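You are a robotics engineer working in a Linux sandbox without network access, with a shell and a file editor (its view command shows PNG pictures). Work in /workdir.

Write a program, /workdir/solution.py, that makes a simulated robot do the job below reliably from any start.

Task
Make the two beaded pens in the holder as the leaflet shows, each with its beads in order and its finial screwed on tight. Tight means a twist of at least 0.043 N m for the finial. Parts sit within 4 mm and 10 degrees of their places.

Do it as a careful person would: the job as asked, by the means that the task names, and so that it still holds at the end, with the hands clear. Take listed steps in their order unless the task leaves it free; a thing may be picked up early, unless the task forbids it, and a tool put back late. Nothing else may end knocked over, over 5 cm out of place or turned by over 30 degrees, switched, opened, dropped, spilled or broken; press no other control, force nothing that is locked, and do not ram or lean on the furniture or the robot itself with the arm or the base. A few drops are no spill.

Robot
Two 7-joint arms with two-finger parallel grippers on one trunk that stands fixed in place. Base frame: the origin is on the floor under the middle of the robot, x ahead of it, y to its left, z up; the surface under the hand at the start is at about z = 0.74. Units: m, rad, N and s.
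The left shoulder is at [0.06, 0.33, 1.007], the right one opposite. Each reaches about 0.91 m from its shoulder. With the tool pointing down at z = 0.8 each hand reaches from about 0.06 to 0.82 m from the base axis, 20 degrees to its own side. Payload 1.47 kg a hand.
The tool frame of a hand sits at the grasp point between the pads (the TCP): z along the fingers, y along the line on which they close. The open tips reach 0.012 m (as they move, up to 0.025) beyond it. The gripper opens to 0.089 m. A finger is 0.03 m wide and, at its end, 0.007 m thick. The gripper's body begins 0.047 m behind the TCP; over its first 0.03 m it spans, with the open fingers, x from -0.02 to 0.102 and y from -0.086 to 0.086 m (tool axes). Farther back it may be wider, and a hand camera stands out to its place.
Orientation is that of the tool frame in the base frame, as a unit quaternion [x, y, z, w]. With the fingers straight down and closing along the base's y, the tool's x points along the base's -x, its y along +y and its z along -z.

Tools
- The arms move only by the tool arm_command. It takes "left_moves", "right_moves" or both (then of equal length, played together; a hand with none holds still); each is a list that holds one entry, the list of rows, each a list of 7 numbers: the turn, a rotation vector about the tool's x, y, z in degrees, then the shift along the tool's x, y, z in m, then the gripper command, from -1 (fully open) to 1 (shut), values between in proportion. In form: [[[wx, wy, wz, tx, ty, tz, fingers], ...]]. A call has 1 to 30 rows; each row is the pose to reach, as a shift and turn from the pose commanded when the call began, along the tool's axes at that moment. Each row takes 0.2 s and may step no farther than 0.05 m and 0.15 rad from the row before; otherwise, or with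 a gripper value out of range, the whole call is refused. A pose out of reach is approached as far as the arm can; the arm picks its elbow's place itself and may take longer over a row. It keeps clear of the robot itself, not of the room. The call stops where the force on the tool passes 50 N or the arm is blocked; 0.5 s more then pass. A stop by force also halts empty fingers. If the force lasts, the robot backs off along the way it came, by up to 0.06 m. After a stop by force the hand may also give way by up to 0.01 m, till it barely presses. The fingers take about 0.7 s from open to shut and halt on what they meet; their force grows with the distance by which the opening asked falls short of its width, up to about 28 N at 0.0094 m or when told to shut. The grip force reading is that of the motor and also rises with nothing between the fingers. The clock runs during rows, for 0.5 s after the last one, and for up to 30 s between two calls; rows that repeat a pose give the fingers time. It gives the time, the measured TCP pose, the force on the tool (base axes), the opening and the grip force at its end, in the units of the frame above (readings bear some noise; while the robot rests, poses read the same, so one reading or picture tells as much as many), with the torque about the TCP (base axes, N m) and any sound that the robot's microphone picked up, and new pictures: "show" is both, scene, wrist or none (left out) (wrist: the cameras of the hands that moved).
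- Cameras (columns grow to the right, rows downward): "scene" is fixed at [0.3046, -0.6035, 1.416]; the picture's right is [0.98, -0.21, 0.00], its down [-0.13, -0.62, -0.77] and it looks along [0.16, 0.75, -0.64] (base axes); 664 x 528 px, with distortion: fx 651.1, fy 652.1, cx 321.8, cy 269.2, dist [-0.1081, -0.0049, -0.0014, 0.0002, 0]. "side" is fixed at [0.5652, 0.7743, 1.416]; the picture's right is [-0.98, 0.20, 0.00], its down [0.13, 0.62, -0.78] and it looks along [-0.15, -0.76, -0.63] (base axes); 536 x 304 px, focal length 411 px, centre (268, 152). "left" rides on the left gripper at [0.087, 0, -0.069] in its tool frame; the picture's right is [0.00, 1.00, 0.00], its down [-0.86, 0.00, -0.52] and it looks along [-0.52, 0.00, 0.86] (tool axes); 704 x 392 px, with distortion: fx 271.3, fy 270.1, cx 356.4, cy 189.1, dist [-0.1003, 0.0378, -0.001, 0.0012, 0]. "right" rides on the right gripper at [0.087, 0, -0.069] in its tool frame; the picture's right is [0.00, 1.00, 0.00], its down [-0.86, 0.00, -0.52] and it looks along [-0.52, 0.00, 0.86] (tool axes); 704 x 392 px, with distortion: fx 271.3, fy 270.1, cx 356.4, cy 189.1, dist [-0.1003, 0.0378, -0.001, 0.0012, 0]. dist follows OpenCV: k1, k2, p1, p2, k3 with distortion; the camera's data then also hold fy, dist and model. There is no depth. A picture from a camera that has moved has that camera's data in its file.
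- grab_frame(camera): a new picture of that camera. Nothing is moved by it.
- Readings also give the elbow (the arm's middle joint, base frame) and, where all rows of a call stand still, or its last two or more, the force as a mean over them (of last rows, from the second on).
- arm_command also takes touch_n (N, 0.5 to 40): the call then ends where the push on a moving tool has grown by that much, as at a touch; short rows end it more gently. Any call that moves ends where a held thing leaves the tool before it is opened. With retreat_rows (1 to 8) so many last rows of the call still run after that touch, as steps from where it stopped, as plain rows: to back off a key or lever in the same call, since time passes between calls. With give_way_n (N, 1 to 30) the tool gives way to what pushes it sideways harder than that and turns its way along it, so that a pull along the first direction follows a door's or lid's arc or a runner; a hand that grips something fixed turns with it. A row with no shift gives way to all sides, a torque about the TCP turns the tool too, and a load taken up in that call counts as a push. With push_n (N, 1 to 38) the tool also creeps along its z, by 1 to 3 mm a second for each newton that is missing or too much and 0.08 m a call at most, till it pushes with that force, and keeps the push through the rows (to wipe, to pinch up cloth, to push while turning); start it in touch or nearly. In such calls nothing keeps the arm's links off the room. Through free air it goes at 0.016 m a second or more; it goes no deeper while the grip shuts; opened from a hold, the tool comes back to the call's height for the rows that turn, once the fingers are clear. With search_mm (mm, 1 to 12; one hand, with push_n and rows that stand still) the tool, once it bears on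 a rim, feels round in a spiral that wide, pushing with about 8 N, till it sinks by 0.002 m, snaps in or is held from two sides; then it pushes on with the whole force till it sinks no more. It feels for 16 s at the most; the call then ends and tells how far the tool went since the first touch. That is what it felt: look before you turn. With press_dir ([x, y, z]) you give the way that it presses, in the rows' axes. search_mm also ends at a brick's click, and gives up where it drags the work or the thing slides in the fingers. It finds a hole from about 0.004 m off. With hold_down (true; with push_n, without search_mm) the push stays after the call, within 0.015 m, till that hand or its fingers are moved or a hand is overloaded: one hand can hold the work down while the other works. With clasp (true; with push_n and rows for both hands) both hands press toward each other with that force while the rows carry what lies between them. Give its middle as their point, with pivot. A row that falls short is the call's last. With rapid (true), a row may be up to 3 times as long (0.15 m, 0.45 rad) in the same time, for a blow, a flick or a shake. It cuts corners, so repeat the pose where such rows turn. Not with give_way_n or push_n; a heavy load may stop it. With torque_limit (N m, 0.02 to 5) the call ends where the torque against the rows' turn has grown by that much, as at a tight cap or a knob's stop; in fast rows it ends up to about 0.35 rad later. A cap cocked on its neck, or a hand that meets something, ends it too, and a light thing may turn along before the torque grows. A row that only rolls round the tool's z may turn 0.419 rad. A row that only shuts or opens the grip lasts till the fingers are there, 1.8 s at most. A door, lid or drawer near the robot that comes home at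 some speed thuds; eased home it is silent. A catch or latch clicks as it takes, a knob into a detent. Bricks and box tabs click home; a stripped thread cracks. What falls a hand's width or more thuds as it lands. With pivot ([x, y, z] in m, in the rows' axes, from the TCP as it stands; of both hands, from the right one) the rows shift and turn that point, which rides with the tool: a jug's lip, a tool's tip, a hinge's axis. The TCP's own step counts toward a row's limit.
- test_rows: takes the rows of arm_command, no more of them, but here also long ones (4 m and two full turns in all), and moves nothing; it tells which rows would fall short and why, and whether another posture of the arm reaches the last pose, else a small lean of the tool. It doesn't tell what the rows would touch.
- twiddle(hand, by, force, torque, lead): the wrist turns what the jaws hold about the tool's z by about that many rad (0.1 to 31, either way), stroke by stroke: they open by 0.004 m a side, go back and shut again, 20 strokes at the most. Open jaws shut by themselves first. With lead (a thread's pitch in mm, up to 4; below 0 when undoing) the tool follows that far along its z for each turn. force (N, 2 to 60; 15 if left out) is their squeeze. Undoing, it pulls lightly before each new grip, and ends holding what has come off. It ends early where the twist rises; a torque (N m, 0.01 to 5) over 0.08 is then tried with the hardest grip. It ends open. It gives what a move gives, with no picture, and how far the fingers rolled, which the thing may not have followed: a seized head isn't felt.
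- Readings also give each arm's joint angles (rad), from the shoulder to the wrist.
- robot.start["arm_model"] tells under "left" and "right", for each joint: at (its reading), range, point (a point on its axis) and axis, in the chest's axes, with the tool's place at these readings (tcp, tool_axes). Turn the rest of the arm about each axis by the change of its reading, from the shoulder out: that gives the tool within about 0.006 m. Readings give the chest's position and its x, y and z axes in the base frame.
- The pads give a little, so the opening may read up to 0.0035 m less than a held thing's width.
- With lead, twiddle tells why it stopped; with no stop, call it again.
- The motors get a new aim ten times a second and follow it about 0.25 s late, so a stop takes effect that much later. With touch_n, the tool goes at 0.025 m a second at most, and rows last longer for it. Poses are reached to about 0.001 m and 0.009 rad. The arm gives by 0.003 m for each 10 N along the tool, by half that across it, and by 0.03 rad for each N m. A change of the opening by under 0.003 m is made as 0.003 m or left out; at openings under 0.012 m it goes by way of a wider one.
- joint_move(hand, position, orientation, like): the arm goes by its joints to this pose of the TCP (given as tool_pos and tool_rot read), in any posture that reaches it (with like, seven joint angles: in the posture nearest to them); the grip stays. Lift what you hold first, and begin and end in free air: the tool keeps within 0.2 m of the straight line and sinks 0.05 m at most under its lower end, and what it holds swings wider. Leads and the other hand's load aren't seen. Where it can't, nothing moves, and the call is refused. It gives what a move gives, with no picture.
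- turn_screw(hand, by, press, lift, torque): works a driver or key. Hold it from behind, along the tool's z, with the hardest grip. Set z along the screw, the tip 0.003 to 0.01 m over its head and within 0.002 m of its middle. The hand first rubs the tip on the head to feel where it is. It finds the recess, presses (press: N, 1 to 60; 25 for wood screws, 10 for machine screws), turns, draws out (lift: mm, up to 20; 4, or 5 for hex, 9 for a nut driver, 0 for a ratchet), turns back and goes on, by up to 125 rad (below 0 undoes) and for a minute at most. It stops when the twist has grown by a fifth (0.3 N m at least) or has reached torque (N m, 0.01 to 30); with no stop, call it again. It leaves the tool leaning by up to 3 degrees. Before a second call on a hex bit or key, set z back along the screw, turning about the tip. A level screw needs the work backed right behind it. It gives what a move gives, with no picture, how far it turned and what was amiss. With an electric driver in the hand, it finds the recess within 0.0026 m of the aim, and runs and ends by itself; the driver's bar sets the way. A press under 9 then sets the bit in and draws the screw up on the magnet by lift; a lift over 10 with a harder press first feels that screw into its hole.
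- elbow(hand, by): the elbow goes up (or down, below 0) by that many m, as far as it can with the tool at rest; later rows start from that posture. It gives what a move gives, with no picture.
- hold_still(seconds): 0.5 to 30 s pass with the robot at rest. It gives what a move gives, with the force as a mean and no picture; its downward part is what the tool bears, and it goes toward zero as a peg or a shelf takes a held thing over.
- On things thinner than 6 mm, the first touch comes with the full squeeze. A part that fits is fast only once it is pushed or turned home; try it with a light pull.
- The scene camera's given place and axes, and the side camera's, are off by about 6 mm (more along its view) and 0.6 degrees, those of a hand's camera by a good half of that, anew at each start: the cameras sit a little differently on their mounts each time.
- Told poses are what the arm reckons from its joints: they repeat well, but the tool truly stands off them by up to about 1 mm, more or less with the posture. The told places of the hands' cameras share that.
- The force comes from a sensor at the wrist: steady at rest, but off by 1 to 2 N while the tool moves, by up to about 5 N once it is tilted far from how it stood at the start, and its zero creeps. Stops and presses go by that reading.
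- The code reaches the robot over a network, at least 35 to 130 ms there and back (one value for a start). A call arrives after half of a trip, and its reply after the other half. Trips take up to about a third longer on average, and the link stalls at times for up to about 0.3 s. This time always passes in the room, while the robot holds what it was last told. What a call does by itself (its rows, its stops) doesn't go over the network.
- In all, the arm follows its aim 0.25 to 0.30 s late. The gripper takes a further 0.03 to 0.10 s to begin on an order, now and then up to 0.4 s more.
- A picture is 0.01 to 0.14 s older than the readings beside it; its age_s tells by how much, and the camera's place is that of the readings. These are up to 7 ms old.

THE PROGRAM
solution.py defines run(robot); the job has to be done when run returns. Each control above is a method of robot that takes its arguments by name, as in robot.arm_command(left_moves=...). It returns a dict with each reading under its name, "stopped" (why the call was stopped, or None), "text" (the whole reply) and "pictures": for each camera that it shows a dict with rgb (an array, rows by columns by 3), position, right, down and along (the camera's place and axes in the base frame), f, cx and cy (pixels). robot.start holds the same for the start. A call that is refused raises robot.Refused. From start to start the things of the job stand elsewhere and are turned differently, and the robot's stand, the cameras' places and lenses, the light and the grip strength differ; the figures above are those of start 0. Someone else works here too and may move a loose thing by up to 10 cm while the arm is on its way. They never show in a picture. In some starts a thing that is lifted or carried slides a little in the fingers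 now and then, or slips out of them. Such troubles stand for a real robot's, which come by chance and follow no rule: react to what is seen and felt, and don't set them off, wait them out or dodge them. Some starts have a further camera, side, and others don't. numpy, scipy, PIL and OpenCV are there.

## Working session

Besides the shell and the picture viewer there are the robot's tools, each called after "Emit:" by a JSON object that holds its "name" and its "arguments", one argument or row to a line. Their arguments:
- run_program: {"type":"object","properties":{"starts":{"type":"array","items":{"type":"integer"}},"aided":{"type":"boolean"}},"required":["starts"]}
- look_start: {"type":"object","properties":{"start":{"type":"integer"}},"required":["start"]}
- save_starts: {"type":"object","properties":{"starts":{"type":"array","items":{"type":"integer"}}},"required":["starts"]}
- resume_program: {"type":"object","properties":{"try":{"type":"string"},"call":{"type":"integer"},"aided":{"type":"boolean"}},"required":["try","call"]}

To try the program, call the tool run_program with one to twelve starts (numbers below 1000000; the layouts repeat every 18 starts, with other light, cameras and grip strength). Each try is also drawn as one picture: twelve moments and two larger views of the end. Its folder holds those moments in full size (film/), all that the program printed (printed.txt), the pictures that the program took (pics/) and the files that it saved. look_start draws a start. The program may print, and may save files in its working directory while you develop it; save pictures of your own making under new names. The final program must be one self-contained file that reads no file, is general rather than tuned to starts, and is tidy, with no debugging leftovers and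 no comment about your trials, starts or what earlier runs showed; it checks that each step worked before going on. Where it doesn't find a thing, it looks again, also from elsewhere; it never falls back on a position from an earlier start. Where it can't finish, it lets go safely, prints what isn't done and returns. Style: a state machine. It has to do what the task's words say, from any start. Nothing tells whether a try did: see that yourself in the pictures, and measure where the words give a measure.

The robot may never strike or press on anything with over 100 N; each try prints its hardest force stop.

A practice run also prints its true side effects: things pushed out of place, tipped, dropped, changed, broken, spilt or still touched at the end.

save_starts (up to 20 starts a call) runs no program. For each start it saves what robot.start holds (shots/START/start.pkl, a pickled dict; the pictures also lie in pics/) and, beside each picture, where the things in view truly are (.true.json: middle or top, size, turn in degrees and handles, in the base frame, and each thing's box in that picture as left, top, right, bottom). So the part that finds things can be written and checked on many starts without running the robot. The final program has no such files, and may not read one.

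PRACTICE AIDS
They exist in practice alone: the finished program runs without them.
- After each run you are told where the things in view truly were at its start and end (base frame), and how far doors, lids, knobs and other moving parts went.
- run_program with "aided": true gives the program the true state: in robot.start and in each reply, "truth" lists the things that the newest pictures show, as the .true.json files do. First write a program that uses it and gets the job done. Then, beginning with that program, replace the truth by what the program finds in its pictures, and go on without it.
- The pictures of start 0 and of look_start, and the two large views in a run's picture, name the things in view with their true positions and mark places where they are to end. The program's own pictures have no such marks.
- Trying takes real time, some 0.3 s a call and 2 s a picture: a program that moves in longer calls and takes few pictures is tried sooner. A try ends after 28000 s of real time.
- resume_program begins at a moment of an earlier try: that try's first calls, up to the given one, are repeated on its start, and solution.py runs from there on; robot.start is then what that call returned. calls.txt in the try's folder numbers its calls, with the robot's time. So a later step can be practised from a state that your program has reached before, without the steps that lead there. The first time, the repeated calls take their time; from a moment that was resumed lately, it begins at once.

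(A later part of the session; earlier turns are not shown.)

```bash
cd /workdir && cat src/h_job.py
```

```text
# ---------------------------------------------------------------- the job

FINIAL_PITCH = 0.0008
FIRST_TURN = 1.2                       # made before the fingers first let go of a finial
RUN_DOWN_TORQUE, FINAL_TORQUE = 0.08, 0.1
LEAST_ROLL, MOST_ROLL = 24, 75         # a finial meets its stop after about six turns
MOST_SIDE_FORCE = 1.9                  # on a bead that has the rod in its hole
MOST_SPIN, MOST_TURNS = 6 * DEG, 5     # for a bead with corners
MOST_TRIES, MOST_SETBACKS = 16, 14     # for one part
SURVEY_TARGETS = {"left": [(0.40, 0.27), (0.64, 0.27), (0.64, 0.05), (0.40, 0.05)],
                  "right": [(0.40, -0.36), (0.66, -0.36), (0.64, -0.14), (0.40, -0.14)]}
# Views of the holder that fix a camera's mount: roll of the wrist, distance, pitch, and the holder's place in the picture.
CALIBRATION_VIEWS = [(-125, 0.17, 0, (0, -0.05)), (-60, 0.26, 0, (0.35, -0.15)), (10, 0.17, 10, (-0.2, -0.05)),
                     (70, 0.24, 15, (-0.3, -0.2)), (130, 0.19, -10, (0.2, -0.1))]
# Offsets at which a part is tried in turn, away from the hand's camera and across.
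FEELING = 0.002 * np.array([(0, 0), (1, 0), (-1, 0), (0, 0), (0, 1), (0, -1),
                            (2, 0), (-2, 0), (1, 1), (-1, -1), (1, -1), (-1, 1)])


class State(Enum):
    FIND_HOLDER = auto()
    CALIBRATE = auto()
    CHOOSE = auto()
    SEARCH = auto()
    LOCATE = auto()
    INSPECT = auto()
    PICK = auto()
    SET_ASIDE = auto()
    ALIGN = auto()
    INSERT = auto()
    THREAD = auto()
    START_FINIAL = auto()
    TIGHTEN = auto()
    VERIFY = auto()
    GAUGE = auto()
    SQUARE = auto()
    RECOVER = auto()
    FINISH = auto()
    DONE = auto()


class Job:
    """A state machine; each state is the method of its name and gives the next state."""

    def __init__(self, robot):
        self.robot = robot
        self.arms = [Arm(robot, "left"), Arm(robot, "right")]
        self.bench = Bench()
        self.planner = Planner(self.bench, self.arms)
        self.eyes = Eyes(self.bench)
        self.surveyed = False
        self.setbacks = 0
        self.arm = self.arms[1]  # the arm at work; the other one is parked
        self.part = None         # the part being dealt with
        self.doubted = None      # where a part last seemed to have moved as the hand came over it
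        self.grasp = None        # how it was taken
        self.held = None         # its pose in the tool's frame
        self.aside = None        # where it is to be put down instead of being mounted
        self.target = None       # the stance that has it at the mouth of its hole, or at its rod's top
        self.misses = 0          # how often it has failed to enter there
        self.way_out = None      # the stance to go back to while the hand is close to things
        self.rolled = 0.0        # how far a finial has been screwed on
        self.tight = False
        self.on_rod = None       # the pose of a bead that is to be turned back, in the holder's frame

    def run(self):
        state = State.FIND_HOLDER
        while state is not State.DONE:
            try:
                state = getattr(self, state.name.lower())()
            except Exception as trouble:
                print(f"{self.part or 'survey'}, {state.name.lower().replace('_', ' ')}: {trouble}")
                self.setbacks += 1
                if state is State.FINISH:
                    state = State.DONE
                else:
                    state = State.RECOVER if self.setbacks <= MOST_SETBACKS + 3 else State.FINISH
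        undone = [str(part) for part in self.bench.loose()] or [f"squaring the {part}" for part in self.bench.askew()]
        print("Not done: " + ", ".join(undone) if undone else "Both pens are made.")

    # -- shared moves

    def park(self):
        side = self.arm.side
        parked = Stance(np.array([0.32, -0.48 * side, 1.03]), -100 * DEG * side)
        self.arm.travel(parked, self.bench.obstacles(), LOOKING_OPENING)

    def use(self, arm):
        if arm is not self.arm:
            self.park()
        self.arm = arm

    def look_at(self, target, distance, **options):
        """A hand camera's view of a point, or None where no hand can get one."""
        for arm, stance in self.planner.viewpoints(target, distance, self.arm, **options):
            self.use(arm)
            arm.travel(stance, self.bench.obstacles(), LOOKING_OPENING)
            return arm.look()
        return None

    def holds_part(self):
        widths = self.part.shape.width, self.grasp.pinch.width
        return min(widths) - 0.003 < self.arm.opening < max(widths) + 0.003

    def check_grip(self):
        if not self.holds_part():
            raise Trouble(f"the fingers stand at {self.arm.opening / MM:.1f} mm")

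    def let_go(self, slack=0.012):
        self.arm.set_opening(self.part.shape.width + slack)
        self.arm.load, self.held = np.zeros((0, 4)), None

    def back_out(self):
        way_out, self.way_out = self.way_out, None
        if way_out is not None:
            self.arm.move(way_out)

    def lose(self, below):
        """The part has fallen to the table, probably near a point."""
        part = self.part
        part.pose, part.certainty, part.upset = part.resting(Pose(below)), 0.0, True

    def missed(self, complaint):
        self.back_out()
        self.misses += 1
        if self.misses == len(FEELING):
            raise Trouble(complaint)
        return State.ALIGN

    def twist(self, angle, torque):
        """Screws the finial on; True where it has met that torque."""
        arm = self.arm
        arm.read(self.robot.twiddle(hand=arm.name, by=angle, force=20, torque=torque, lead=FINIAL_PITCH / MM))
        arm.aim, arm.asked_opening = arm.pose, arm.opening
        arm.load, self.held = np.zeros((0, 4)), None
        self.rolled += arm.reply["fingers rolled"]
        if arm.opening < FINIAL.width + 0.002:
            raise Trouble("the fingers no longer find it")
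        return "twist" in (arm.stopped or "")

    # -- states

    def find_holder(self):
        start = self.robot.start
        views = [View(start["pictures"]["scene"])]
        views += [with_hand(View(start["pictures"][arm.name]), start[arm.name + "_grip_width"]) for arm in self.arms]
        holder, lead = find_holder(views)
        for y in (-0.3, -0.15, 0.0):
            if lead > 0.2 and not self.setbacks:
                break
            self.use(self.arms[1])
            self.arm.travel(Stance(np.array([0.42, y, 1.03]), 0.0, -15 * DEG), Obstacles(), LOOKING_OPENING)
            views.append(self.arm.look())
            holder, lead = find_holder(views)
        self.bench.set_fixtures(holder, find_leaflet(views, holder))
        return State.CALIBRATE

    def calibrate(self):
        """Each hand looks over its side of the table, and at the holder from several sides."""
        bench, views = self.bench, []
        for arm in self.arms:
            self.use(arm)
            wide = [self.look_at(np.array([x, y, TABLE + 0.07]), 0.21, arms=[arm]) for x, y in SURVEY_TARGETS[arm.name]]
            facing = bearing(bench.holder.p - arm.kinematics.shoulder) + math.pi
            top, close = bench.holder.apply(HOLDER_HEIGHT * UP), []
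            for roll, distance, pitch, aside in CALIBRATION_VIEWS:
                stance = arm.drawn_in(viewing(top, facing - arm.side * roll * DEG, pitch * DEG, distance, aside), TABLE)
                if arm.way_down(stance, bench.obstacles(), Bulk(LOOKING_OPENING)):
                    arm.travel(stance, bench.obstacles(), LOOKING_OPENING)
                    close.append(arm.look())
            if len(close) < 3:
                raise Trouble("the holder cannot be looked at closely")
            arm.holder, arm.mount, share = fit_holder(close, find_holder(close)[0])
            if share < 0.7:
                raise Trouble("the holder is not seen well enough")
            for view in filter(None, wide + close):
                view.set_mount(arm.mount)
                views.append(with_hand(view, LOOKING_OPENING))
            bench.set_fixtures(arm.holder, bench.leaflet)
        bench.set_fixtures(bench.holder, find_leaflet(views, bench.holder))
        self.eyes.survey(views)
        self.surveyed, self.setbacks = True, 0
        return State.CHOOSE

    def choose(self):
        """The leaflet's order holds; but first doubtful parts are looked at, and those that the pens would hem in are moved."""
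        loose = self.bench.loose()
        if not loose:
            self.part, self.target = next((part for part in self.bench.askew() if part.tries <= MOST_TURNS), None), None
            return State.GAUGE if self.part else State.FINISH
        early = []
        if loose[0].shape is BARREL:
            early = chain((part for part in loose if part.certainty < TURNED_UP and part.tries < 2),
                          (part for part in loose if part.tries < 4 and self.planner.hemmed_in(part)))
        self.part = next(iter(early), loose[0])
        self.part.tries += 1
        self.target, self.misses, self.rolled, self.tight = None, 0, 0.0, False
        if self.part.tries > MOST_TRIES or self.setbacks > MOST_SETBACKS:
            return State.FINISH
        return State.LOCATE if self.part.certainty > 0 else State.SEARCH

    def search(self):
        """Looks over the table, beginning where the part was last."""
        part = self.part
        last = np.append((part.pose or self.bench.holder).p[:2], TABLE + 0.07)
        places = level_grid([0.62, 0.02], 0.28, 0.49, 0.14, last[2]).reshape(-1, 3)
        for place in [last, *sorted(places, key=lambda place: np.linalg.norm(place - last))]:
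            view = self.look_at(place, 0.18)
            if view and part in self.eyes.scan(view, place, 0.15):
                return State.LOCATE
        self.eyes.mirages.clear()
        part.tries += MOST_TRIES // 3
        part.upset = True
        raise Trouble("it is nowhere to be seen")

    def locate(self):
        part = self.part
        before, middle = part.pose, part.pose.apply(part.shape.middle)
        view = self.look_at(middle, 0.2, turned_by=(0, 1.2, -1.2)[self.setbacks % 3])
        if view is None:
            raise Trouble("no hand can get a view of it")
        if part not in self.eyes.scan(view, middle, 0.12):
            if not part.confirmed:
                self.eyes.mirages.append(before.p)
            part.certainty, part.confirmed = 0.0, False
            return State.CHOOSE
        part.confirmed = np.linalg.norm(part.pose.p - before.p) < 0.025
        part.certainty = max(part.certainty, TURNED_UP)
        if not part.confirmed:
            return State.CHOOSE
        return State.INSPECT if part.upset and part.shape is not BARREL else State.PICK

    def inspect(self):
        """A part that has fallen is looked at from all round, to tell which way up it lies."""
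        part = self.part
        views = [self.arm.look()]
        views += [self.look_at(part.pose.p, 0.15, pitches=(-18, -5, 10), turned_by=roll) for roll in (-2, -1, 0, 1, 2)]
        sighting = examine([self.eyes.mask(view) for view in views if view], part, part.pose)
        if sighting is None or sighting.score < STILL_THERE:
            self.eyes.mirages.append(part.pose.p)
            part.certainty, part.confirmed = 0.0, False
            return State.CHOOSE
        part.pose, part.upset = sighting.pose, False
        return State.PICK

    def pick(self):
        part, bench = self.part, self.bench
        if part is not bench.loose()[0] and not self.planner.hemmed_in(part):
            return State.CHOOSE
        grasp, self.aside = self.planner.way_to_take(part, part is bench.loose()[0], self.arm)
        self.use(grasp.arm)
        arm, pose = grasp.arm, part.pose
        arm.travel(grasp.above, bench.obstacles(), grasp.opening)
        self.eyes.scan(arm.look(), pose.apply(part.shape.middle), 0.07, tolerance=0.0045 if part.shape is BARREL else 0.003)
        changed = part.certainty == 0 or part.pose is not pose
        part.certainty = max(part.certainty, STILL_THERE)
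        if changed and (self.doubted is None or np.linalg.norm(self.doubted - pose.p) > 0.004):
            self.doubted = pose.p
            return State.CHOOSE
        part.pose = pose
        self.planner.fumbled.append(grasp.stance)
        if grasp.gap(bench.obstacles(without=[part])) < 0.0005:
            return State.CHOOSE
        self.grasp, self.way_out, part.upset = grasp, grasp.above, True
        if not (arm.move(grasp.stance.toward(grasp.above, 0.35), touch_n=5) and arm.move(grasp.stance, stride=0.002, touch_n=4)):
            if arm.pose.p[2] > grasp.stance.p[2] + 0.002:
                raise Trouble("the fingers met something")
            arm.move(arm.stance.shifted(0.001 * UP))
        held = gripped(arm.pose.inverse() @ pose)
        arm.set_opening(0)
        self.check_grip()
        self.held, arm.load, part.upset = held, part.balls(held), part.is_tipped(pose)
        self.back_out()
        self.check_grip()
        return State.SET_ASIDE if self.aside else State.ALIGN

    def set_aside(self):
        arm, part, there = self.arm, self.part, self.aside
        self.target = None
        arm.travel(there.above, self.bench.obstacles(without=[part]))
        self.check_grip()
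        self.way_out = there.above
        arm.move(there.stance.toward(there.above, 0.3))
        arm.move(there.stance, stride=0.002, touch_n=3)
        part.pose = part.resting(there.stance.pose @ self.held)
        self.let_go()
        self.back_out()
        return State.CHOOSE

    def align(self):
        arm, part = self.arm, self.part
        stance = self.planner.delivery(part, arm, self.held)
        if stance is None:
            raise Trouble("it cannot be brought to its place")
        self.target = stance.shifted(-HOVER * UP)
        arm.travel(stance, self.bench.obstacles(without=[part]))
        self.check_grip()
        view = arm.look()
        held = self.eyes.in_hand(view, part, self.held, arm.holder)
        mouth = self.planner.mouth(part, arm)
        if part.shape is not BARREL:
            mouth = self.eyes.rod_top(view, part, mouth, arm.holder)
        aim = mouth + about_z(stance.yaw) @ [*FEELING[self.misses], 0]
        self.target = Stance.placing(held.apply(entering_end(part)), aim, stance.yaw, upright_pitch(held))
        self.way_out = self.target.shifted(HOVER * UP)
        return {BARREL.name: State.INSERT, FINIAL.name: State.START_FINIAL}.get(part.shape.name, State.THREAD)

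    def insert(self):
        arm, target = self.arm, self.target
        arm.move(target.shifted(0.008 * UP))
        arm.move(target.shifted(-PEN_ENTRY * UP), stride=0.002, touch_n=6)
        if arm.pose.p[2] > target.p[2] - PEN_CAUGHT:
            return self.missed("it does not go into the hole")
        self.let_go(0.018)
        self.way_out = arm.stance.shifted(-0.06 * arm.aim.r[:, 2])
        self.back_out()
        return State.VERIFY

    def thread(self):
        arm, target = self.arm, self.target
        arm.move(target.shifted(0.005 * UP))
        in_free_air = arm.force
        if not arm.move(target.shifted(-0.009 * UP), stride=0.001, touch_n=2.5):
            return self.missed("it does not go onto the rod")
        arm.move(target.shifted(-self.planner.depth(self.part) * UP), stride=0.004, touch_n=4)
        if abs((arm.force - in_free_air) @ heading(target.yaw)) > MOST_SIDE_FORCE:
            return self.missed("it slides down beside the rod")
        self.let_go()
        self.back_out()
        return State.VERIFY

    def start_finial(self):
        """The finial is set on the rod, turned a little and lifted: where its thread has taken, the pen comes along."""
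        arm = self.arm
        arm.move(self.target.shifted(0.003 * UP))
        if arm.move(self.target.shifted(-0.007 * UP), stride=0.001, touch_n=2):
            return self.missed("it does not meet the rod")
        low = arm.stance
        started = Stance.placing(self.held.p, low.pose.apply(self.held.p), low.yaw - FIRST_TURN)
        arm.move(started)
        before = arm.look()
        arm.move(started.shifted(0.014 * UP), stride=0.004)
        if not self.eyes.pen_follows(before, arm.look(), self.part, arm.holder):
            return self.missed("it does not take on the rod")
        arm.move(started.shifted(0.003 * UP), stride=0.004, touch_n=3)
        arm.move(started, stride=0.001, touch_n=3)
        self.target, self.rolled = low, FIRST_TURN
        return State.TIGHTEN

    def tighten(self):
        arm = self.arm
        if self.held is None:
            arm.travel(self.target.shifted(HOVER * UP), self.bench.obstacles(without=[self.part]), FINIAL.width + 0.01)
        self.way_out = self.target.shifted(HOVER * UP)
        while not self.tight:
            if self.rolled > MOST_ROLL:
                self.rolled = LEAST_ROLL
                raise Trouble("it does not get tight")
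            if self.held is None:
                arm.move(self.target.shifted(-min(self.rolled / (2 * math.pi), 6) * FINIAL_PITCH * UP))
            if self.twist(14, RUN_DOWN_TORQUE) and self.twist(2, FINAL_TORQUE):
                if self.rolled < LEAST_ROLL:
                    raise Trouble("it jams on the thread")
                self.tight = True
        self.way_out = arm.stance.shifted(0.025 * UP)
        self.back_out()
        return State.VERIFY

    def verify(self):
        arm, part = self.arm, self.part
        seat, released = self.bench.seat(part, arm.holder).p, arm.pose.p
        part.pose, part.certainty = self.bench.seat(part), 0.0
        if not self.eyes.is_mounted(arm.look(), part, arm.holder):
            view = self.look_at(seat, 0.16, arms=[arm], pitches=(0, -10), turned_by=1.0)
            if view is None or not self.eyes.is_mounted(view, part, arm.holder):
                self.lose(released)
                self.target = None
                raise Trouble("it is not in its place")
        if part.shape is FINIAL and not self.tight:
            return State.TIGHTEN
        part.mounted, part.tries, self.setbacks = True, 0, 0
        self.planner.fumbled.clear()
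        return State.CHOOSE

    def gauge(self):
        """Starting a finial can spin the beads below it, so those with corners are looked at from the side."""
        self.part.tries += 1
        side, views = self.part.side, []
        options = [(arm, self.planner.side_views(side, arm)) for arm in self.arms]
        arm, stances = max(options, key=lambda option: (len(option[1]), option[0] is self.arm))
        if len(stances) < 2:
            raise Trouble("its pen cannot be looked at from the side")
        self.use(arm)
        for stance in stances:
            arm.travel(stance, self.bench.obstacles(), PEERING_OPENING)
            views.append(arm.look())
        state = State.CHOOSE
        for bead in (part for part in reversed(self.bench.pen(side)) if part.has_corners):
            on_rod = self.eyes.from_the_side(views, bead, arm.holder)
            bead.square = abs(bead.shape.spin(on_rod)) <= MOST_SPIN
            if not bead.square and bead.tries <= MOST_TURNS:
                self.part, self.on_rod, state = bead, on_rod, State.SQUARE
        return state

    def square(self):
        """The bead is pinched and turned back; the others may turn along, so the pen is then gauged anew."""
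        part = self.part
        first, last = self.planner.way_to_turn(part, self.on_rod, self.arm)
        arm = first.arm
        self.use(arm)
        arm.travel(first.above, self.bench.obstacles(), first.opening)
        for bead in self.bench.pen(part.side):
            bead.square = False
        self.way_out = first.above
        if not arm.move(first.stance, stride=0.01, touch_n=4):
            raise Trouble("the fingers met something")
        arm.set_opening(part.shape.width + 0.004)
        arm.set_opening(part.shape.width - 0.001)
        arm.move(last.stance, stride=0.002)
        self.way_out = last.above
        self.let_go()
        self.back_out()
        return State.CHOOSE

    def recover(self):
        """Gets clear of things; a part still held is put back where it was taken."""
        arm = self.arm
        if not self.surveyed:
            return State.FIND_HOLDER
        if self.held is not None:
            arm.set_opening(0)
            if self.holds_part():
                self.back_out()
                self.aside, self.part.upset = self.grasp, True
                return State.SET_ASIDE
            self.lose(arm.pose.apply(self.held.p))
        if self.way_out is not None:
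            self.let_go()
        arm.load, self.held = np.zeros((0, 4)), None
        self.back_out()
        over_its_place = self.target is not None and np.linalg.norm((arm.pose.p - self.target.p)[:2]) < 0.02
        return State.VERIFY if over_its_place else State.CHOOSE

    def finish(self):
        """Whatever is still held is lowered until it touches, and let go."""
        arm = self.arm
        if self.held is not None:
            above = arm.stance
            arm.move(above.shifted((self.grasp.stance.p[2] - above.p[2]) * UP), stride=0.005, touch_n=3)
            self.let_go()
            self.way_out = above
        self.back_out()
        self.park()
        return State.DONE


def run(robot):
    Job(robot).run()
```

```bash
cd /workdir && cat src/f_seeing.py
```

```text
# ---------------------------------------------------------------- seeing the parts

# Colours as (log red/green, log blue/green), against a neutral grey.
TINTS = {"red": (1.04, -0.06), "pink": (0.66, 0.30), "purple": (0.45, 0.74), "blue": (-0.77, 0.44), "teal": (-1.02, -0.03),
         "green": (-0.68, -0.81), "yellow": (0.17, -1.25), "orange": (0.55, -0.79)}
TABLE_TINT = np.array([-0.12, 0.09])
DOME, DOME_RISE = np.array([0.0062, 0.0062, 0.0046]), 0.0047


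def tint_of(logs):
    return np.stack([logs[..., 0] - logs[..., 1], logs[..., 2] - logs[..., 1]], -1)


def likeness(colour, contrast):
    """From 0 to 1: how well a pixel fits a colour, given its log ratios to the table beside it."""
    tint, light = tint_of(contrast) + TABLE_TINT, contrast.mean(-1)
    if colour in TINTS:
        along = unit(TINTS[colour])
        depth, aside = tint @ along, np.abs(tint @ [-along[1], along[0]])
        return np.clip((depth - 0.15) / 0.2, 0, 1) * np.clip((0.4 - aside / np.maximum(depth, 0.01)) / 0.18, 0, 1)
    grey = np.clip((0.42 - np.linalg.norm(tint, axis=-1)) / 0.12, 0, 1)
    warmth = contrast[..., 0] - contrast[..., 2]
    if colour == "chrome":
        wooden = np.clip((1.0 - np.linalg.norm(tint, axis=-1)) / 0.3, 0, 1) * np.clip((0.2 - np.abs(tint.sum(-1))) / 0.08, 0, 1)
        return np.maximum(grey, wooden) * np.clip((np.maximum(light, 0) + np.maximum(warmth, 0) - 0.03) / 0.13, 0, 1)
    if colour == "black":
        return grey * np.clip((-light - 0.35) / 0.4, 0, 1) * np.clip(1 + warmth / 0.15, 0, 1)
    return grey * np.clip((np.maximum(light, 0) + np.maximum(warmth, 0) - 0.04) / 0.2, 0, 1) * np.clip((light + 0.8) / 0.3, 0, 1)


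def hue_axis(colour):
    """The direction in which a colour departs from grey."""
    red, blue = TINTS[colour]
    direction = np.exp(0.5 * np.array([red, 0, blue]))
    return unit(direction - direction.mean())


def sparkle(contrast):
    """From 0 to 1: how far small spots stand out brighter than what is close round them."""
    spots = cv2.morphologyEx(contrast.mean(2), cv2.MORPH_TOPHAT, cv2.getStructuringElement(cv2.MORPH_ELLIPSE, (5, 5)))
    return np.minimum(cv2.GaussianBlur(spots, (0, 0), 1.2) / 0.15, 1)


def slopes_of(view):
    """The picture's slopes to the right and downward, relative to the local brightness."""
    if view.slopes is None:
        smooth = cv2.GaussianBlur(view.rgb, (0, 0), 0.7)
        level = cv2.GaussianBlur(view.rgb.mean(2), (0, 0), 5)[..., None] + 20
        view.slopes = [cv2.Sobel(smooth, cv2.CV_32F, dx, 1 - dx, scale=1 / 8) / level for dx in (1, 0)]
    return view.slopes


def sky_patch(view, pose):
    """The rim of the patch in which a finial mirrors what is above the table; the rest of it vanishes against the table."""
    normals = unit(view.pose.p - pose.p) + ring(1, 0)
    if FINIAL.is_upright(pose):
        return pose.p + DOME_RISE * UP + DOME * unit(normals * DOME)
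    points = pose.apply(FINIAL.points)
    return points[(normals @ points.T).argmax(1)]


class Outline:
    """A part's expected outline in a view; between the fingers it lies in the shade and shows little colour."""

    def __init__(self, view, part, pose, in_hand=False):
        self.view, self.colour, self.tinted = view, part.colour, part.colour in TINTS and not in_hand
        points = sky_patch(view, pose) if part.shape is FINIAL and not in_hand else pose.apply(part.shape.points)
        _, _, self.pixels, self.normals = loop_samples(view, points[silhouette(view, points)], 1.5, 1.0)
        middle = points.mean(0)
        self.middle = view.project(middle)
        self.flow = (view.project(middle + MM * np.eye(3)) - self.middle) / MM

    def edges(self, shifts):
        """For each shift of the part and each point of its outline: how strong the edge is, and whether it is in sight."""
        view = self.view
        pixels = self.pixels + (shifts @ self.flow)[:, None]
        right, down = (view.sample(pixels, slope) for slope in slopes_of(view))
        across = right * self.normals[:, :1] + down * self.normals[:, 1:]
        along = down * self.normals[:, :1] - right * self.normals[:, 1:]
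        if self.tinted:
            hue = hue_axis(self.colour)
            strength = -across @ hue - 0.5 * np.abs(along @ hue)
        else:
            weigh = np.array([[0.2, 0.2, 0.2], [0.9, 0, -0.9]]).T
            strength = np.linalg.norm(across @ weigh, axis=-1) - 0.7 * np.linalg.norm(along @ weigh, axis=-1)
        strength = np.maximum(strength - 0.002, 0)
        visible = view.sees(pixels)
        return visible * strength / (strength + 0.025), visible

    def closure(self):
        """The strength of the edges on the weaker half of the outline, which tells a small thing from a corner of a large one."""
        strength, visible = (values[0] for values in self.edges(np.zeros((1, 3))))
        sectors = [part.mean() for part in np.array_split(strength[visible], 8)] if visible.sum() >= 8 else [0.0]
        return float(np.mean(sorted(sectors)[:4]))

    def colouring(self, ground=None):
        """How well the inside has the part's colour, against the ground's pixels; None where either is hidden."""
        view = self.view
        inner = np.vstack([self.middle + share * (self.pixels - self.middle) for share in (0.5, 0.7)])
        if ground is None:
            scale = np.linalg.norm(self.flow, axis=0).max()
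            ground = np.vstack([self.pixels + reach * scale * self.normals for reach in (0.008, 0.014)])
        inner, ground = inner[view.sees(inner)], ground[view.sees(ground)]
        if min(len(inner), len(ground)) < 10:
            return None
        share = likeness(self.colour, np.log(view.sample(inner) + 8) - np.median(np.log(view.sample(ground) + 8), 0)).mean()
        return min(float(share) / (0.6 if self.colour == "chrome" else 1), 1.0)


def settle(views, part, pose, axes, reach, turns=(0.0,), in_hand=False):
    """The pose near the given one whose outline fits best, and the strength of that outline from 0 to 1.

    The part is shifted along the axes, by up to reach, and turned about its middle."""
    middle = part.shape.middle
    step = max(reach / 6, 0.0006)
    turn_step = abs(turns[1] - turns[0]) if len(turns) > 1 else 0.0
    for _ in range(3):
        ticks = np.arange(-round(reach / step), round(reach / step) + 1) * step
        shifts = np.stack(np.meshgrid(*[ticks] * len(axes)), -1).reshape(-1, len(axes)) @ np.asarray(axes, float)
        best = (-1.0, pose)
        for angle in turns:
            rot = about_z(angle) @ pose.r
            turned_pose = Pose(pose.apply(middle) - rot @ middle, rot)
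            strength, seen = sum(np.mean(Outline(view, part, turned_pose, in_hand).edges(shifts), 2) for view in views)
            scores = strength / np.maximum(seen, 0.5)
            if scores.max() > best[0]:
                best = (float(scores.max()), turned_pose.shifted(shifts[scores.argmax()]))
        score, pose = best
        reach, step, turn_step = step, step / 3, turn_step / 3
        turns = turn_step * np.arange(-2, 3) if turn_step else (0.0,)
    return pose, score


def fit_spin(views, part, pose):
    """Refines a bead's turn about its axis; its outline may swell a little, and shift in each view by itself."""
    hues = [(view.rgb @ hue_axis(part.colour)).astype(np.float32) for view in views]
    x = np.zeros(2 + 2 * len(views))

    def bodies(values):
        return [Pose(pose.p + MM * view.pose.r[:, :2] @ shift, about_z(values[0]) @ pose.r).apply(part.shape.points)
                for view, shift in zip(views, values[2:].reshape(-1, 2))]

    def errors(values):
        return np.concatenate([edge.errors(body) - values[1] for edge, body in zip(edges, bodies(values))] + [0.3 * values[2:]])

    for reach in (3, 2, 2):
        edges = [EdgeSet(view, body, silhouette(view, body), hue, reach, step=1) for view, body, hue in zip(views, bodies(x), hues)]
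        x = least_squares(errors, x, loss="soft_l1", f_scale=0.3, x_scale="jac", max_nfev=15).x
    return Pose(pose.p, about_z(x[0]) @ pose.r)


def streak(view, start, end):
    """From 0 to 1: how clearly a rod lies between two points; None where that is hidden."""
    aside = unit(np.cross(end - start, view.pose.p - start))
    pixels = view.project(np.linspace(start, end, 32)[:, None] + np.linspace(-0.006, 0.006, 25)[:, None] * aside)
    visible = view.sees(pixels).all(1).reshape(4, 8).all(1)
    if not visible.any():
        return None
    profiles = np.log(view.sample(pixels) + 8).reshape(4, 8, 25, 3).mean(1)[visible]
    before, after = profiles[:, 7:-7] - profiles[:, 1:-13], profiles[:, 7:-7] - profiles[:, 13:-1]
    ridge = np.where(before * after > 0, np.minimum(np.abs(before), np.abs(after)), 0).mean(2).max(1)
    return float(np.minimum(ridge / 0.1, 1).mean())


class TopView:
    """The table from above as some views show it: each cell's log ratios to the table round it."""
    CELL = 0.002

    def __init__(self, views, centre, half_x, half_y):
        self.grid = level_grid(centre, half_x, half_y, self.CELL, TABLE + 0.009)
        self.layers, self.grounds, self.weights = [], [], []
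        for view in views:
            pixels = view.project(self.grid)
            toward = view.pose.p - self.grid
            distance = np.linalg.norm(toward, axis=2)
            steep = toward[..., 2] / distance
            visible = view.sees(pixels) & (steep > 0.5) & (toward @ view.pose.r[:, 2] < -0.4 * distance)
            if visible.sum() < 100:
                continue
            nearest = ndimage.distance_transform_edt(~visible, return_distances=False, return_indices=True)
            colours = view.sample(pixels, cv2.GaussianBlur(view.rgb, (0, 0), 0.7))
            ground = cv2.medianBlur(np.clip(colours[tuple(nearest)], 0, 255).round().astype(np.uint8), 23)
            ground = np.log(ground.astype(np.float32) + 8)
            self.layers.append(np.log(colours + 8) - ground)
            self.grounds.append(ground[..., 1] - ground[..., 2])
            self.weights.append((visible * (0.25 * steep / distance) ** 2).astype(np.float32))

    def covers(self, point):
        return bool(np.all(point[:2] > self.grid[0, 0, :2]) and np.all(point[:2] < self.grid[-1, -1, :2]))

    def blend(self, maps):
        total = sum((values * weight for values, weight in zip(maps, self.weights)), np.zeros(self.grid.shape[:2]))
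        return (total / (sum(self.weights) + 0.08)).astype(np.float32)

    def clutter(self):
        """Low blocks over the large patches that are much yellower than the table, such as paper or wood."""
        yellowness = self.blend(self.grounds)
        count, labels, stats, _ = cv2.connectedComponentsWithStats(np.uint8(yellowness > np.median(yellowness) + 0.36))
        blocks = []
        for label in range(1, count):
            if stats[label, cv2.CC_STAT_AREA] * self.CELL ** 2 > 0.035 ** 2:
                middle, size, angle = cv2.minAreaRect(self.grid[labels == label][:, :2].astype(np.float32))
                half = np.array(size) / 2 + 0.004
                blocks.append(Block(upright_pose(*middle, TABLE, angle * DEG), [*-half, 0], [*half, 0.01], 0.01))
        return blocks

    def peaks(self, match, apart):
        cells = 2 * round(apart / self.CELL) + 1
        rows, columns = np.nonzero((match == ndimage.maximum_filter(match, cells)) & (match > 0.08))
        return [(rows[i], columns[i]) for i in np.argsort(-match[rows, columns])[:40]]

    def spots(self, part):
        """Poses at which the part may lie, the likeliest first."""
        evidence = self.blend([likeness(part.colour, contrast) for contrast in self.layers])
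        if part.shape is FINIAL:
            evidence = 0.3 * evidence + self.blend([sparkle(contrast) for contrast in self.layers])
        offsets = level_grid([0, 0], 0.0401, 0.0401, self.CELL, 0.0)

        def matched(beyond):
            inside, around = beyond < 0, (beyond > 0.003) & (beyond < 0.009)
            return cv2.filter2D(evidence, -1, (inside / inside.sum() - around / around.sum()).astype(np.float32))

        if part.shape is not BARREL:
            radius = 0.005 if part.shape is FINIAL else part.shape.width / 2
            match = matched(np.linalg.norm(offsets, axis=2) - radius)
            drop = np.array([0, 0, part.shape.height / 2 - 0.009])
            return [Pose(self.grid[at] + drop) for at in self.peaks(match, 0.008)]
        directions = np.arange(24) * 7.5 * DEG
        matches = np.array([matched((np.abs(offsets @ about_z(direction))[..., :2] - [0.033, 0.0055]).max(2))
                            for direction in directions])
        found = [(self.grid[at], directions[matches[(slice(None), *at)].argmax()]) for at in self.peaks(matches.max(0), 0.03)]
        return [BARREL.tipped(middle + 0.033 * heading(direction), math.pi / 2, direction) for middle, direction in found]


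@dataclass
class Sighting:
    pose: Pose
    outline: float
    colour: float
    mark: float       # a bead's hole, a pen's rod or a finial's glint

    @property
    def score(self):
        return self.outline * self.colour * (0.5 + 0.5 * self.mark)


def hole_darkness(view, part, pose):
    """How much darker the hole's mouth is than the face round it, from 0 to 1; None where it is hidden or turned away."""
    facing = unit(view.pose.p - pose.p) @ pose.r[:, 2]
    end = -1 if facing < 0 or part.shape is FINIAL else 1
    top = part.shape.height / 2
    mouth, face = (view.project(pose.apply(ring(radius, end * z, 12))) for radius, z in ((0.0008, top - 0.001), (0.0046, top)))
    if end * facing < 0.45 or not view.sees(np.vstack([mouth, face])).all():
        return None
    inside, around = (np.log(view.sample(pixels).max(1) + 8) for pixels in (mouth, face))
    return float(np.clip((np.percentile(around, 30) - inside.mean()) / 0.3, 0, 1))


def stripes(view, pose):
    """From 0 to 1: how nearly the reflections on a lying finial run along its axis; None where it is hidden."""
    side = unit(np.cross(pose.r[:, 2], view.pose.p - pose.p))
    angles = np.linspace(-1, 1, 15)[:, None]
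    girth = FINIAL.radius * (np.cos(angles) * np.cross(side, pose.r[:, 2]) + np.sin(angles) * side)
    pixels = view.project(pose.apply(np.linspace(-0.006, 0.002, 8)[:, None] * UP)[:, None] + girth)
    if not view.sees(pixels).all():
        return None
    logs = np.log(view.sample(pixels) + 8)
    return float(np.clip(2 * logs.mean(0).var(0).sum() / (logs.var((0, 1)).sum() + 0.001) - 1, 0, 1))


def glint(view, pose):
    """From 0 to 1: how clearly a finial's dome shows a highlight; None where it is hidden."""
    rim = view.project(sky_patch(view, pose))
    middle = rim.mean(0)
    inner, outer = (middle + np.array(shares)[:, None, None] * (rim - middle) for shares in ((0.2, 0.45, 0.7, 0.9), (1.6,)))
    if not view.sees(inner).all():
        return None
    inside, around = (np.log(view.sample(pixels).mean(-1) + 8) for pixels in (inner, outer))
    return float(np.clip((inside.max() - max(np.percentile(inside, 40), np.percentile(around, 75)) - 0.05) / 0.25, 0, 1))


def best_views(views, point, count):
    """The views that show a point nearest and most nearly from above."""
    def worth(view):
        toward = view.pose.p - point
        if toward @ view.pose.r[:, 2] > -0.4 * np.linalg.norm(toward):
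            return 0
        return view.sees(view.project(point + ring(0.008, 0, 8))).mean() ** 2 * toward[2] ** 2 / np.linalg.norm(toward) ** 3
    return [view for view in sorted(views, key=worth, reverse=True)[:count] if worth(view) > 0.3]


def mean_of(values, otherwise):
    values = [value for value in values if value is not None]
    return float(np.mean(values)) if values else otherwise


def mark_of(view, part, pose):
    if part.shape is BARREL:
        return streak(view, pose.apply([0, 0, 0.014]), pose.apply([0, 0, 0.062]))
    if part.shape is FINIAL and pose.r[2, 2] > -0.5:
        return glint(view, pose) if FINIAL.is_upright(pose) else stripes(view, pose)
    return hole_darkness(view, part, pose)


def sight(views, part, pose, turns=(0.0,)):
    """Fits a part that lies near a pose; None where no view shows it."""
    pose, _ = settle(views, part, pose, np.eye(3)[:2], 0.0036, turns)
    outlines = [Outline(view, part, pose) for view in views]
    colour = mean_of([outline.colouring() for outline in outlines], None)
    if colour is None:
        return None
    return Sighting(pose, mean_of([outline.closure() for outline in outlines], 0), colour,
                    mean_of([mark_of(view, part, pose) for view in views], 0.4))


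def best_of(sightings):
    return max(filter(None, sightings), key=lambda sighting: sighting.score, default=None)


def examine(views, part, pose):
    """The best sighting near a pose; a pen is tried both ways round, and a part that has fallen every way up."""
    shape = part.shape
    views = best_views(views, pose.apply(shape.middle), 6 if part.upset else 3)
    if not views:
        return None
    if shape is BARREL:
        turns = np.arange(-2, 3) * 3 * DEG
        first = sight(views, part, pose, turns)
        if first is None:
            return None
        reversed_pose = Pose(first.pose.apply([0, 0, -0.067]), about_z(math.pi) @ first.pose.r)
        return best_of([first, sight(views, part, reversed_pose, turns)])
    if part.is_tipped(pose) and not part.upset:
        return sight(views, part, pose)
    upright = sight(views, part, part.resting(pose), np.arange(0, shape.period - 0.01, 10 * DEG) if shape.period else (0.0,))
    if not (part.upset and upright):
        return upright
    best = best_of([upright] + [sight(views, part, shape.tipped(upright.pose.p, tilt * DEG, direction * DEG))
                                for tilt in shape.tilts for direction in (range(0, 360, 15) if tilt < 180 else [0])])
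    return best_of(sight(views, part, Pose(best.pose.p, about_z(angle * DEG) @ best.pose.r)) for angle in (0, -5, 5))
```

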